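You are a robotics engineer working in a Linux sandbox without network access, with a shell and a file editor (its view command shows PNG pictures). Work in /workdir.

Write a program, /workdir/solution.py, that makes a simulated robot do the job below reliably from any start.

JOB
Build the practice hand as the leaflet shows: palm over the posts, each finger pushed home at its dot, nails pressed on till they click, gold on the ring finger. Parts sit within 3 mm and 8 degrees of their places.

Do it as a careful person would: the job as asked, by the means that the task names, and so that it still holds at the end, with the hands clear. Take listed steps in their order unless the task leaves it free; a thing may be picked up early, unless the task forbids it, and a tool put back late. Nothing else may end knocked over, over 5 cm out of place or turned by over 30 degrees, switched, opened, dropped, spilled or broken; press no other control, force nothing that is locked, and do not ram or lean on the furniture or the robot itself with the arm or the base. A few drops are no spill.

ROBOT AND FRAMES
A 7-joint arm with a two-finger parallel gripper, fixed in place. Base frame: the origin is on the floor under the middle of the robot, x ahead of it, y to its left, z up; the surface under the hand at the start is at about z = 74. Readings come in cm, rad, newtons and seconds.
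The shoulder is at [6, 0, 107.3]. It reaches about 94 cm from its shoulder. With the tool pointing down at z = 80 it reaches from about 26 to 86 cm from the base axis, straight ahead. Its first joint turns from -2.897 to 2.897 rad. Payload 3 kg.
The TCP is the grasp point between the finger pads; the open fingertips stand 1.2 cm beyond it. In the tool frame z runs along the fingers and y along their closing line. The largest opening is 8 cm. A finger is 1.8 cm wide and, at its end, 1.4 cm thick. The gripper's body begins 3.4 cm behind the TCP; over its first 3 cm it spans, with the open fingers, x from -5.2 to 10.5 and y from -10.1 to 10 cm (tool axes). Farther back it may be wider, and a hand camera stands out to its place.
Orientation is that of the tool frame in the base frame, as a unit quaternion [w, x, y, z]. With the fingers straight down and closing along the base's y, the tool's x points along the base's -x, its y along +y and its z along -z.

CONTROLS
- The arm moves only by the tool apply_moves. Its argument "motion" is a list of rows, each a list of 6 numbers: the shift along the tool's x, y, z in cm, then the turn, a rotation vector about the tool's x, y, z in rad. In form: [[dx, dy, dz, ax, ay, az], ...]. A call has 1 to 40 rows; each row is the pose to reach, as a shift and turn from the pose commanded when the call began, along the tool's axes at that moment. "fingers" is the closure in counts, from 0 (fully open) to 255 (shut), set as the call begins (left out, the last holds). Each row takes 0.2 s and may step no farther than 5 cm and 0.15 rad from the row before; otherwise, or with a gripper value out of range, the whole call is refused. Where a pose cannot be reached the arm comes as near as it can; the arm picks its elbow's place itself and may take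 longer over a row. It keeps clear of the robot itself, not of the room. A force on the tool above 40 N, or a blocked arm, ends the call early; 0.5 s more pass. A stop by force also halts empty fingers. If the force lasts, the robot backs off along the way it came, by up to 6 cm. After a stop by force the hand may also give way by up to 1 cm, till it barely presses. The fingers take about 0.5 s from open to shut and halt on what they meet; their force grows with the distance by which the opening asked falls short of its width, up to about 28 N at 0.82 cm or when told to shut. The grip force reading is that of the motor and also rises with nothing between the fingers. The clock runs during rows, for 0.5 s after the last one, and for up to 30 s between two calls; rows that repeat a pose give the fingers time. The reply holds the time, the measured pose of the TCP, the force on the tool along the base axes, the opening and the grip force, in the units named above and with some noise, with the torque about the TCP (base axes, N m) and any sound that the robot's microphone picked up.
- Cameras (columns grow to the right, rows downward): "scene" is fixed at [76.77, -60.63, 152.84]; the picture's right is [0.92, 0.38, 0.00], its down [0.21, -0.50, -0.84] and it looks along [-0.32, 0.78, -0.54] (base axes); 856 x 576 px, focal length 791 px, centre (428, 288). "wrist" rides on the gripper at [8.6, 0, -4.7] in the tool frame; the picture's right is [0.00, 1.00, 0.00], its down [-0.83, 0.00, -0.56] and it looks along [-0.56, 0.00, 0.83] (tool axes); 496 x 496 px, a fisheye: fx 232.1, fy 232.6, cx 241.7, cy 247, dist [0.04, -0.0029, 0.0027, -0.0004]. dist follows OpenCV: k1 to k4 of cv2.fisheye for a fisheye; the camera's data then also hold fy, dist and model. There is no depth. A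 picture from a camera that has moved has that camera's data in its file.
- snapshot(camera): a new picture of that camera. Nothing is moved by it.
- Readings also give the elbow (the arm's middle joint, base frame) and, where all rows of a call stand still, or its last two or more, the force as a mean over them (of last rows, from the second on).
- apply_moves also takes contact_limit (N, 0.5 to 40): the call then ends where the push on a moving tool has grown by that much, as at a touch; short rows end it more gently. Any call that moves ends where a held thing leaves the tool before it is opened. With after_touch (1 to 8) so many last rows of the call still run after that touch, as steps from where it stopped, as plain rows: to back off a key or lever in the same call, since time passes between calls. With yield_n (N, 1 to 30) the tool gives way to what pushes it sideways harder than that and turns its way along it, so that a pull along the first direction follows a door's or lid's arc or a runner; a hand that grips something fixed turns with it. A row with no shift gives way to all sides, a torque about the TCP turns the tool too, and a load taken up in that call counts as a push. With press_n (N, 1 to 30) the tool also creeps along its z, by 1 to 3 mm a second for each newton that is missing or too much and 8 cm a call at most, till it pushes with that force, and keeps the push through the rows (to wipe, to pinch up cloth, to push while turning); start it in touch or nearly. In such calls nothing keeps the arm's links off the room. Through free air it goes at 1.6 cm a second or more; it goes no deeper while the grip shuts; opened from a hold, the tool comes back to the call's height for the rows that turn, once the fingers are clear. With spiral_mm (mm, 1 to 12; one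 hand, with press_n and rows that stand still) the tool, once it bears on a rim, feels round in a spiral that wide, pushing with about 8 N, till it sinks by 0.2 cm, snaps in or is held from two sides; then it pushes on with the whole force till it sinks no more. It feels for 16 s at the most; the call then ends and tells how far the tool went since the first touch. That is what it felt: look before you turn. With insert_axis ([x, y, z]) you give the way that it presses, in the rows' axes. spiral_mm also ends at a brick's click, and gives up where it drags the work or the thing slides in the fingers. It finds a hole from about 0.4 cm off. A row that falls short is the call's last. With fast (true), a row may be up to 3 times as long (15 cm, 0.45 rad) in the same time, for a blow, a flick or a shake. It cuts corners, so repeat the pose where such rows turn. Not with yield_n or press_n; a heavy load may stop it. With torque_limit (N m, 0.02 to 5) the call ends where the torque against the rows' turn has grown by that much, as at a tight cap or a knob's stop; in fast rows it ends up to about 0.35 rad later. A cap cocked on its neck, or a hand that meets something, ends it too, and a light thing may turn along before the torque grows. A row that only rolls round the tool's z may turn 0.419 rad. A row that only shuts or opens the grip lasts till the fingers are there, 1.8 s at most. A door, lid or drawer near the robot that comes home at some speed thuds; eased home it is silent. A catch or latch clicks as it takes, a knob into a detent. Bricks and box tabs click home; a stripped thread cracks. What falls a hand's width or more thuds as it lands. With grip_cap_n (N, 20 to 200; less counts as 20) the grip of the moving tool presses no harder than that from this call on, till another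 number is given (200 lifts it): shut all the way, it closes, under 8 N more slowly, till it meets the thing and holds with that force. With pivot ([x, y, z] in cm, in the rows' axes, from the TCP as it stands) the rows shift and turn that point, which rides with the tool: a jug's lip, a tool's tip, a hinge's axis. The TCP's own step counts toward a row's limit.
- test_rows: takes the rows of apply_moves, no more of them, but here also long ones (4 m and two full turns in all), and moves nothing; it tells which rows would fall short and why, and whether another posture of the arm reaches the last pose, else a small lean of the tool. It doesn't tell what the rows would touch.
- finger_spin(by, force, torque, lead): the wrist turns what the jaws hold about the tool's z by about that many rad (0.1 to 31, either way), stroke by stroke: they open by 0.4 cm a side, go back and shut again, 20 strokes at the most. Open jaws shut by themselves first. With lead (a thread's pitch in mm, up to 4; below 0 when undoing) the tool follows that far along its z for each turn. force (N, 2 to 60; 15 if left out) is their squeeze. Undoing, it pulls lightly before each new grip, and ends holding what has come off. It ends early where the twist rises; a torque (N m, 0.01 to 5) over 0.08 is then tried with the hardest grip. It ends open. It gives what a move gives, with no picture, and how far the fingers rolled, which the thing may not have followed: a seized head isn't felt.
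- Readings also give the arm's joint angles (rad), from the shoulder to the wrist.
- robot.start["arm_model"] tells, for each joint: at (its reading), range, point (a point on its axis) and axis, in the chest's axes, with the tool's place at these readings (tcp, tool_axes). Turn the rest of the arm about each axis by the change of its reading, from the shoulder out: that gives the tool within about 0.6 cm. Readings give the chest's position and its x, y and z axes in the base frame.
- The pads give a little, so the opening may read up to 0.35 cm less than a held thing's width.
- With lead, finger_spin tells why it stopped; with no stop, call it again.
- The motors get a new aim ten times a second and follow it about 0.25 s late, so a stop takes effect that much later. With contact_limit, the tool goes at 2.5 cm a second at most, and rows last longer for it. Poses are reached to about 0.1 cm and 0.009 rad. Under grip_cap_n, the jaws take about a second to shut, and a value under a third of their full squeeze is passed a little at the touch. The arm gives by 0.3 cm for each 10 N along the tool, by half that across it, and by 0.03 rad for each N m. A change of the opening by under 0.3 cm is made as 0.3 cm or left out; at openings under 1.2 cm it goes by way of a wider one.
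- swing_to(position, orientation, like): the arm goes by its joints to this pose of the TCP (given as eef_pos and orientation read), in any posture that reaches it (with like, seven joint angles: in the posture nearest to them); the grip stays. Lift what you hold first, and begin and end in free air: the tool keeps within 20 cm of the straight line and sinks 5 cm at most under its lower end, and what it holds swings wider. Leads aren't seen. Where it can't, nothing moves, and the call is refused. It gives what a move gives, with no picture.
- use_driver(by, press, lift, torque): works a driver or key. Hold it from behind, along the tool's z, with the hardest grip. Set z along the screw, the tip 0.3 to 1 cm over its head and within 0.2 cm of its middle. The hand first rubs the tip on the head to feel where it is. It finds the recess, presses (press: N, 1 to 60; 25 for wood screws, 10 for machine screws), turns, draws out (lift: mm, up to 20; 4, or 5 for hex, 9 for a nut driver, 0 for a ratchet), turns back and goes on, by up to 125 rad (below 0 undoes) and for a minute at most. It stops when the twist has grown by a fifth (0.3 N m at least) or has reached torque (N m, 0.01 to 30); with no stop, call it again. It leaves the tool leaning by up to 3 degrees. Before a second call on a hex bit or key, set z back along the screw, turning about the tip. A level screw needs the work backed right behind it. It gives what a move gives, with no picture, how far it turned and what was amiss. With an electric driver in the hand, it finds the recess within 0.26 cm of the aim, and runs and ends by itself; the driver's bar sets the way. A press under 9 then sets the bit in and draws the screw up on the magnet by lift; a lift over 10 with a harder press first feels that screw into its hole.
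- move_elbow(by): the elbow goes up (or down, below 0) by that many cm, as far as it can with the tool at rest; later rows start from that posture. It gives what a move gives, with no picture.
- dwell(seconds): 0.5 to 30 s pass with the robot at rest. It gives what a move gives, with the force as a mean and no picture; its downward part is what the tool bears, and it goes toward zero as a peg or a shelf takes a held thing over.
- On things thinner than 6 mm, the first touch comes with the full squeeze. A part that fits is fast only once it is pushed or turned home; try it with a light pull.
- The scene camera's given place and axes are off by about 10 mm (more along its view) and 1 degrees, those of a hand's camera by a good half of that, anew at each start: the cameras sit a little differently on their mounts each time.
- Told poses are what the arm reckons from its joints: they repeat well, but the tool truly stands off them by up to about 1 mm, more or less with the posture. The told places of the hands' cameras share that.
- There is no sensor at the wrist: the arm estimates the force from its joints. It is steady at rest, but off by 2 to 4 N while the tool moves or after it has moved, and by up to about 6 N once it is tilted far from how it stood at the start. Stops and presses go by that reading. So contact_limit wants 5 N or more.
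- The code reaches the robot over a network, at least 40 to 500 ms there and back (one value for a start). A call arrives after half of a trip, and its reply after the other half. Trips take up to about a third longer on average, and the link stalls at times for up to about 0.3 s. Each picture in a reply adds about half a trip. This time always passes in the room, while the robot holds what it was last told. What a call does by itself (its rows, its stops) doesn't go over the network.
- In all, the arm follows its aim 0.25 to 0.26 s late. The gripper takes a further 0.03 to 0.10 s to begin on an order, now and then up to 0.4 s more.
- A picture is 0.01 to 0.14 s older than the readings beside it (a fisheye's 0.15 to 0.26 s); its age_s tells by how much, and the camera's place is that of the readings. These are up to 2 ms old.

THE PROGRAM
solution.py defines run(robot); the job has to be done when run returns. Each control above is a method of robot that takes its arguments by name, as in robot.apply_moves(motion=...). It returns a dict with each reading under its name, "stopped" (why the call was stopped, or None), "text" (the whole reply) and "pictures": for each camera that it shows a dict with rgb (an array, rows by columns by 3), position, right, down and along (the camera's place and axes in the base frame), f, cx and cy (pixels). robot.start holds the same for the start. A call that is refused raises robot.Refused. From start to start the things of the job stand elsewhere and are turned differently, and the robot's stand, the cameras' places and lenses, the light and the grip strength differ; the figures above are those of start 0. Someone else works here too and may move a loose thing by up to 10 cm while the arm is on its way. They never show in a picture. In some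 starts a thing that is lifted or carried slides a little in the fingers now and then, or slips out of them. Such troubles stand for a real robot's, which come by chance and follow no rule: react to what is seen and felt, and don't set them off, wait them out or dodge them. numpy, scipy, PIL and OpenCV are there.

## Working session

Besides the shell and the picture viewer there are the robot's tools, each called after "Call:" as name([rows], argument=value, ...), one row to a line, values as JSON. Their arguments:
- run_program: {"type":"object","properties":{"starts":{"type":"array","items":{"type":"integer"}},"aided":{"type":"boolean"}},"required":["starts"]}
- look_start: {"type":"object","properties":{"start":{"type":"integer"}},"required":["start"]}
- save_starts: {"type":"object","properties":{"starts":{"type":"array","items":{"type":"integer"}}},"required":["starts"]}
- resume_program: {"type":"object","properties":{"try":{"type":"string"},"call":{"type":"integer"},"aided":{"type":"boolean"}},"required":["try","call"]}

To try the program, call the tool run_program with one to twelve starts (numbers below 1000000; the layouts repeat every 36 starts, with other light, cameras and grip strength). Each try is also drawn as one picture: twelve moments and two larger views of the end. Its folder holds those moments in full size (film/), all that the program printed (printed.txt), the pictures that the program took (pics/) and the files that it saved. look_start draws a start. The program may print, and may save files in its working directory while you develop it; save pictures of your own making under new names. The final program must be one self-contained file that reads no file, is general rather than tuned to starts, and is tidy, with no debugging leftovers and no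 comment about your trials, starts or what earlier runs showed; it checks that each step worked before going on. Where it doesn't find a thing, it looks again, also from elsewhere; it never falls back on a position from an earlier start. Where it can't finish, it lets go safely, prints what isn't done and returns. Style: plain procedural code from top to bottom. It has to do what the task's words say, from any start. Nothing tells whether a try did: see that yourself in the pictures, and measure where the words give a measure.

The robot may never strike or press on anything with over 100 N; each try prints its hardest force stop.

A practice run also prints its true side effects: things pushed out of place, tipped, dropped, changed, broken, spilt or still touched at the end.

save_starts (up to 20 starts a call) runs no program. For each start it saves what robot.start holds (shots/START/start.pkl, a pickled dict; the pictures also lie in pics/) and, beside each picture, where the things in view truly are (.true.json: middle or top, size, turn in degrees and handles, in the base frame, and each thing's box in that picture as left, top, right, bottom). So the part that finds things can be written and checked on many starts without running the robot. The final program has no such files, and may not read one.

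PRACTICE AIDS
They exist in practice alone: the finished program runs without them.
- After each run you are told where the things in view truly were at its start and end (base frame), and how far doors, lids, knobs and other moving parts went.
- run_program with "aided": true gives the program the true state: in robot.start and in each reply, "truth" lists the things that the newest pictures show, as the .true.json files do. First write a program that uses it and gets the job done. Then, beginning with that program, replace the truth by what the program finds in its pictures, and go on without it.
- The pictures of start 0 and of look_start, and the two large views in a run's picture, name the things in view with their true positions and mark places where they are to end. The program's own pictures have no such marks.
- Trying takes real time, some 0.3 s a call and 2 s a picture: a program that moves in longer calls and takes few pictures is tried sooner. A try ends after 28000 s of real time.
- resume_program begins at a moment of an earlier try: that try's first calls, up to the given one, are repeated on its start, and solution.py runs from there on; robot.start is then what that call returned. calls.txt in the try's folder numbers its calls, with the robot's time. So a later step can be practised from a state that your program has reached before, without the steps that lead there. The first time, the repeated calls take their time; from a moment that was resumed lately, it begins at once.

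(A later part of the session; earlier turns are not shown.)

View /workdir/ends_091.png

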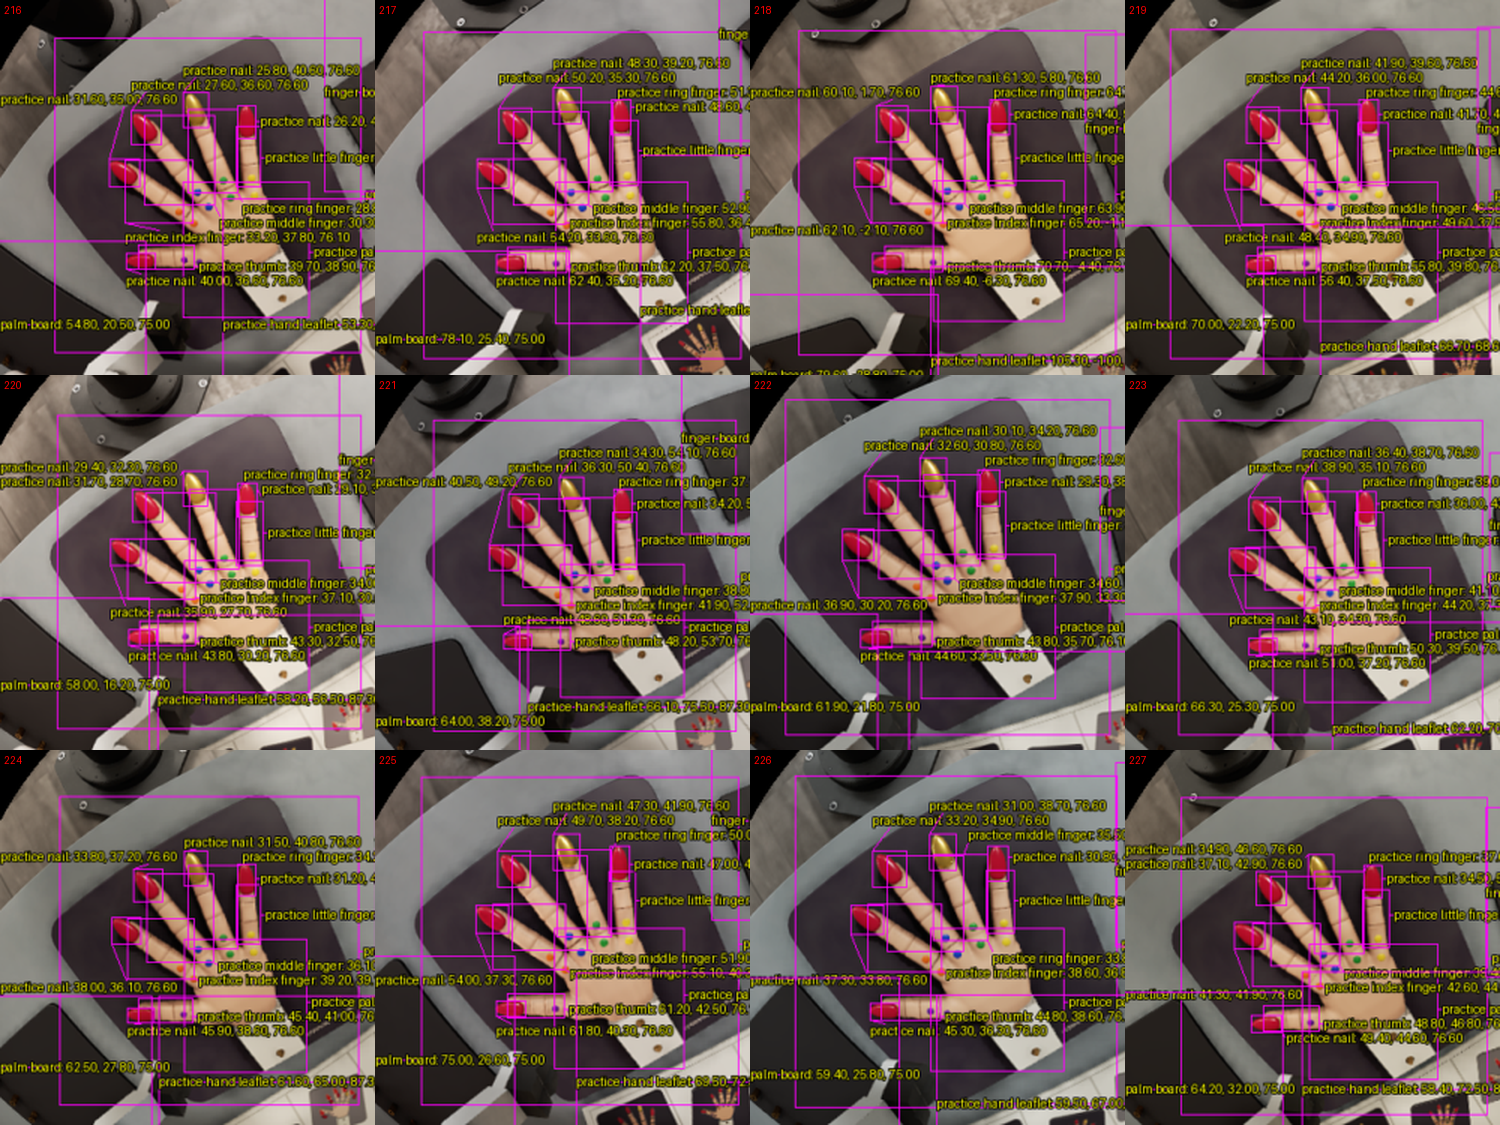

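View /workdir/runs/091_start217/film.png

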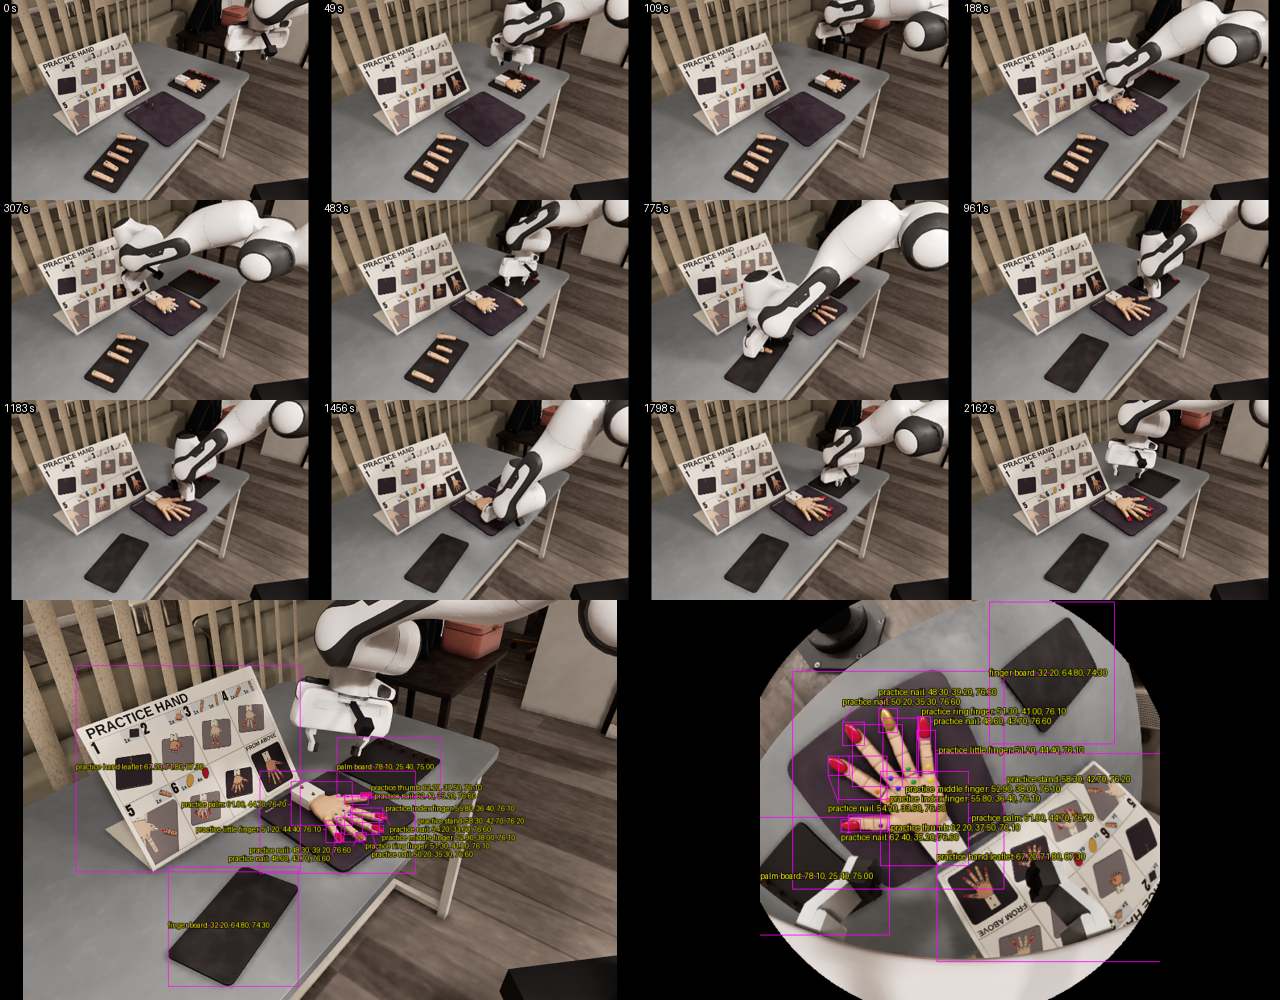

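View /workdir/ends_090.png

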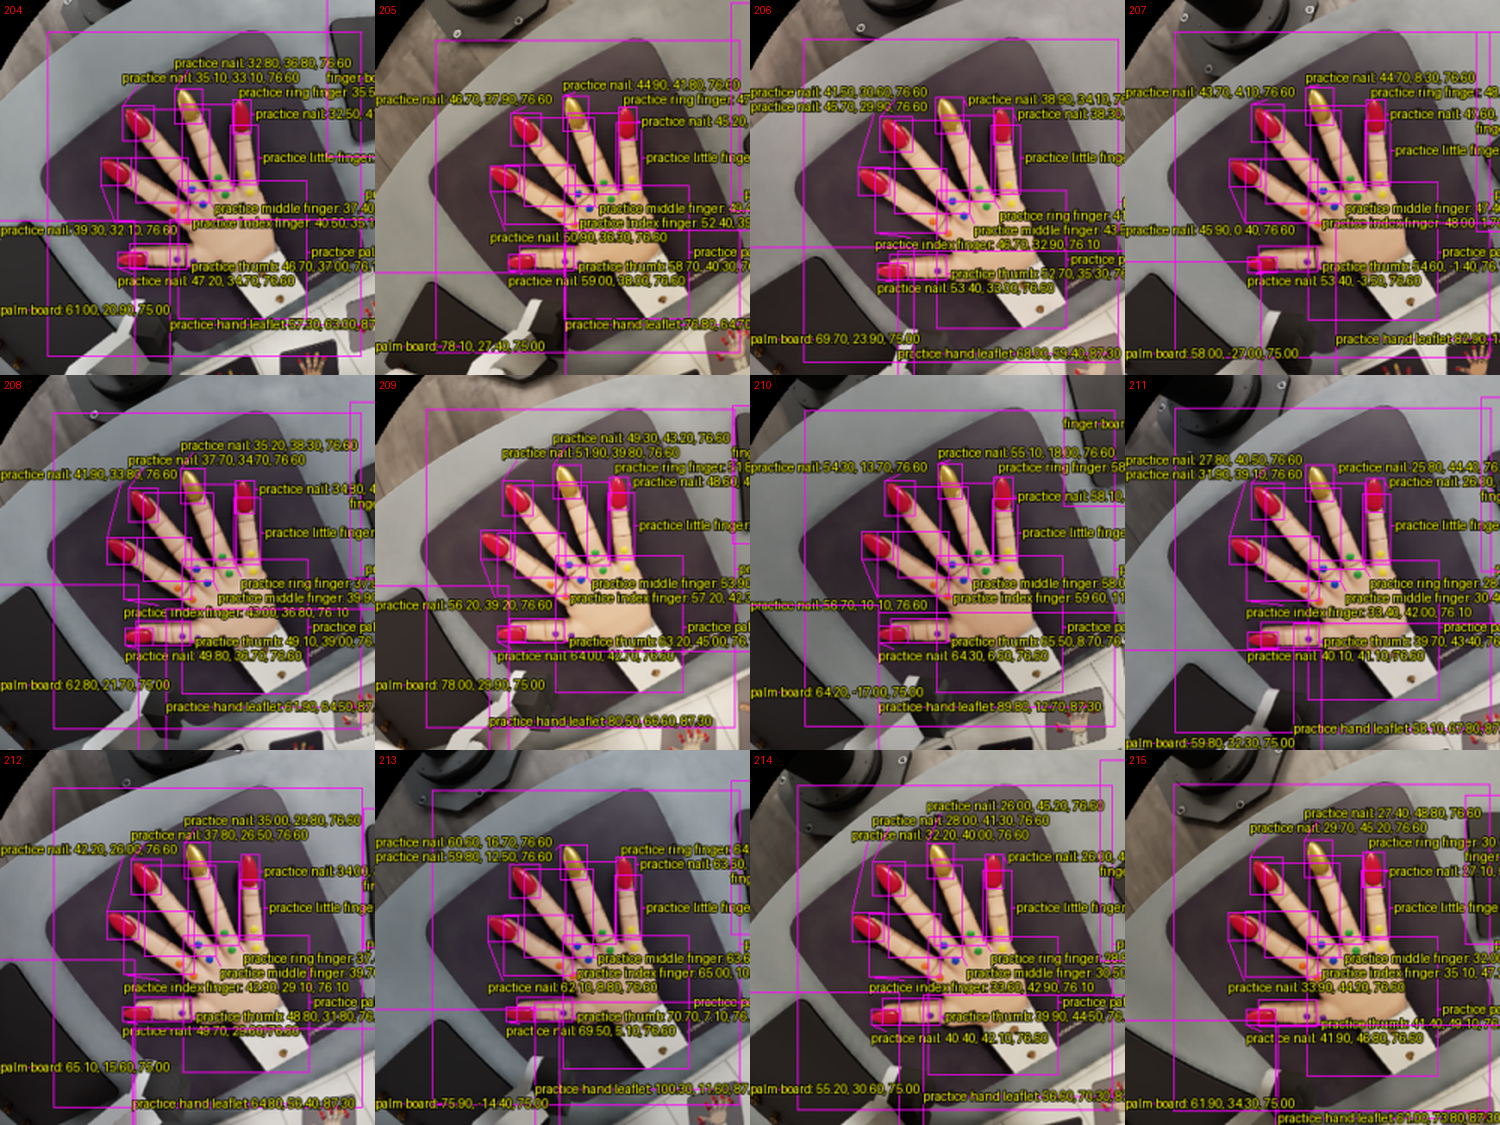

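View /workdir/runs/091_start218/film.png

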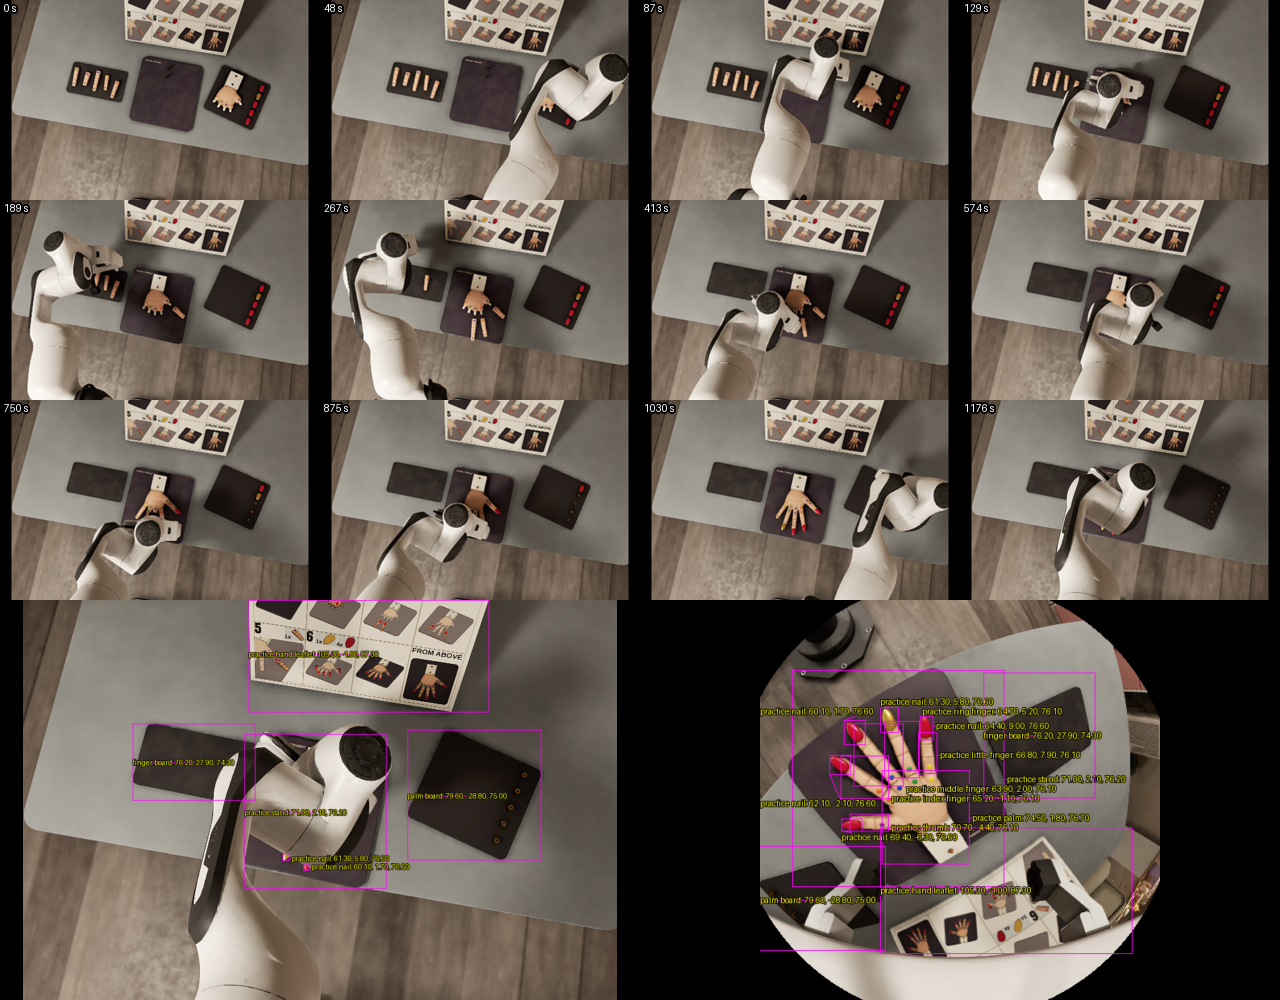

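```bash
cd /workdir && for d in runs/090_start* runs/091_start*; do echo "$d: $(cat $d/printed.txt | cut -c1-130 | tr '\n' '|')"; done; echo; cat runs/090_start*/printed.txt runs/091_start*/printed.txt | sed 's/row [0-9]*/row N/' | sort | uniq -c; grep -n "open(\|truth\|pickle\|np.load\|imwrite\|\.save(\|^import\|^from" solution.py; python3 -m pyflakes solution.py 2>&1 | head; grep -n -i "start [0-9]\|trial\|debug\|earlier run" solution.py
```

```text
runs/090_start204: Trying again: the arm did not get where it was sent (stopped in row 10: the held thing left the tool; the commanded pose is now th|The hand is built.|
runs/090_start205: Trying again: the jaws did not get the red nail 4|The hand is built.|
runs/090_start206: Trying again: the arm did not get where it was sent (stopped in row 5: the held thing left the tool; the commanded pose is now the|The hand is built.|
runs/090_start207: The hand is built.|
runs/090_start208: The hand is built.|
runs/090_start209: The hand is built.|
runs/090_start210: The hand is built.|
runs/090_start211: Trying again: the jaws did not get the gold nail|Trying again: the jaws did not get the gold nail|The hand is built.|
runs/090_start212: Trying again: the arm did not get where it was sent (stopped in row 9: the held thing left the tool; the commanded pose is now the|The hand is built.|
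runs/090_start213: Trying again: the arm did not get where it was sent (stopped in row 16: the held thing left the tool; the commanded pose is now th|The hand is built.|
runs/090_start214: Trying again: the index finger is not where it was|The hand is built.|
runs/090_start215: Trying again: the arm did not get where it was sent (stopped in row 4: the held thing left the tool; the commanded pose is now the|Trying again: the arm did not get where it was sent (stopped in row 18: the held thing left the tool; the commanded pose is now th|The hand is built.|
runs/091_start216: The hand is built.|
runs/091_start217: Trying again: the arm did not get where it was sent (stopped in row 7: the held thing left the tool; the commanded pose is now the|Trying again: the arm did not get where it was sent (stopped in row 16: the held thing left the tool; the commanded pose is now th|Trying again: the nail has shifted in the jaws|The hand is built.|
runs/091_start218: Trying again: the nail has shifted in the jaws|The hand is built.|
runs/091_start219: The hand is built.|
runs/091_start220: The hand is built.|
runs/091_start221: The hand is built.|
runs/091_start222: The hand is built.|
runs/091_start223: Trying again: the arm did not get where it was sent (stopped in row 4: the held thing left the tool; the commanded pose is now the|The hand is built.|
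runs/091_start224: The hand is built.|
runs/091_start225: The hand is built.|
runs/091_start226: The hand is built.|
runs/091_start227: Trying again: the index finger is not where it was|The hand is built.|

     24 The hand is built.
      9 Trying again: the arm did not get where it was sent (stopped in row N: the held thing left the tool; the commanded pose is now the measured one)
      2 Trying again: the index finger is not where it was
      2 Trying again: the jaws did not get the gold nail
      1 Trying again: the jaws did not get the red nail 4
      2 Trying again: the nail has shifted in the jaws
6:from collections import Counter, namedtuple
7:from itertools import chain
9:import cv2
10:import numpy as np
11:from numpy.linalg import inv, norm
12:from scipy.ndimage import gaussian_filter1d
13:from scipy.spatial.transform import Rotation
python3.13: No module named pyflakes
```

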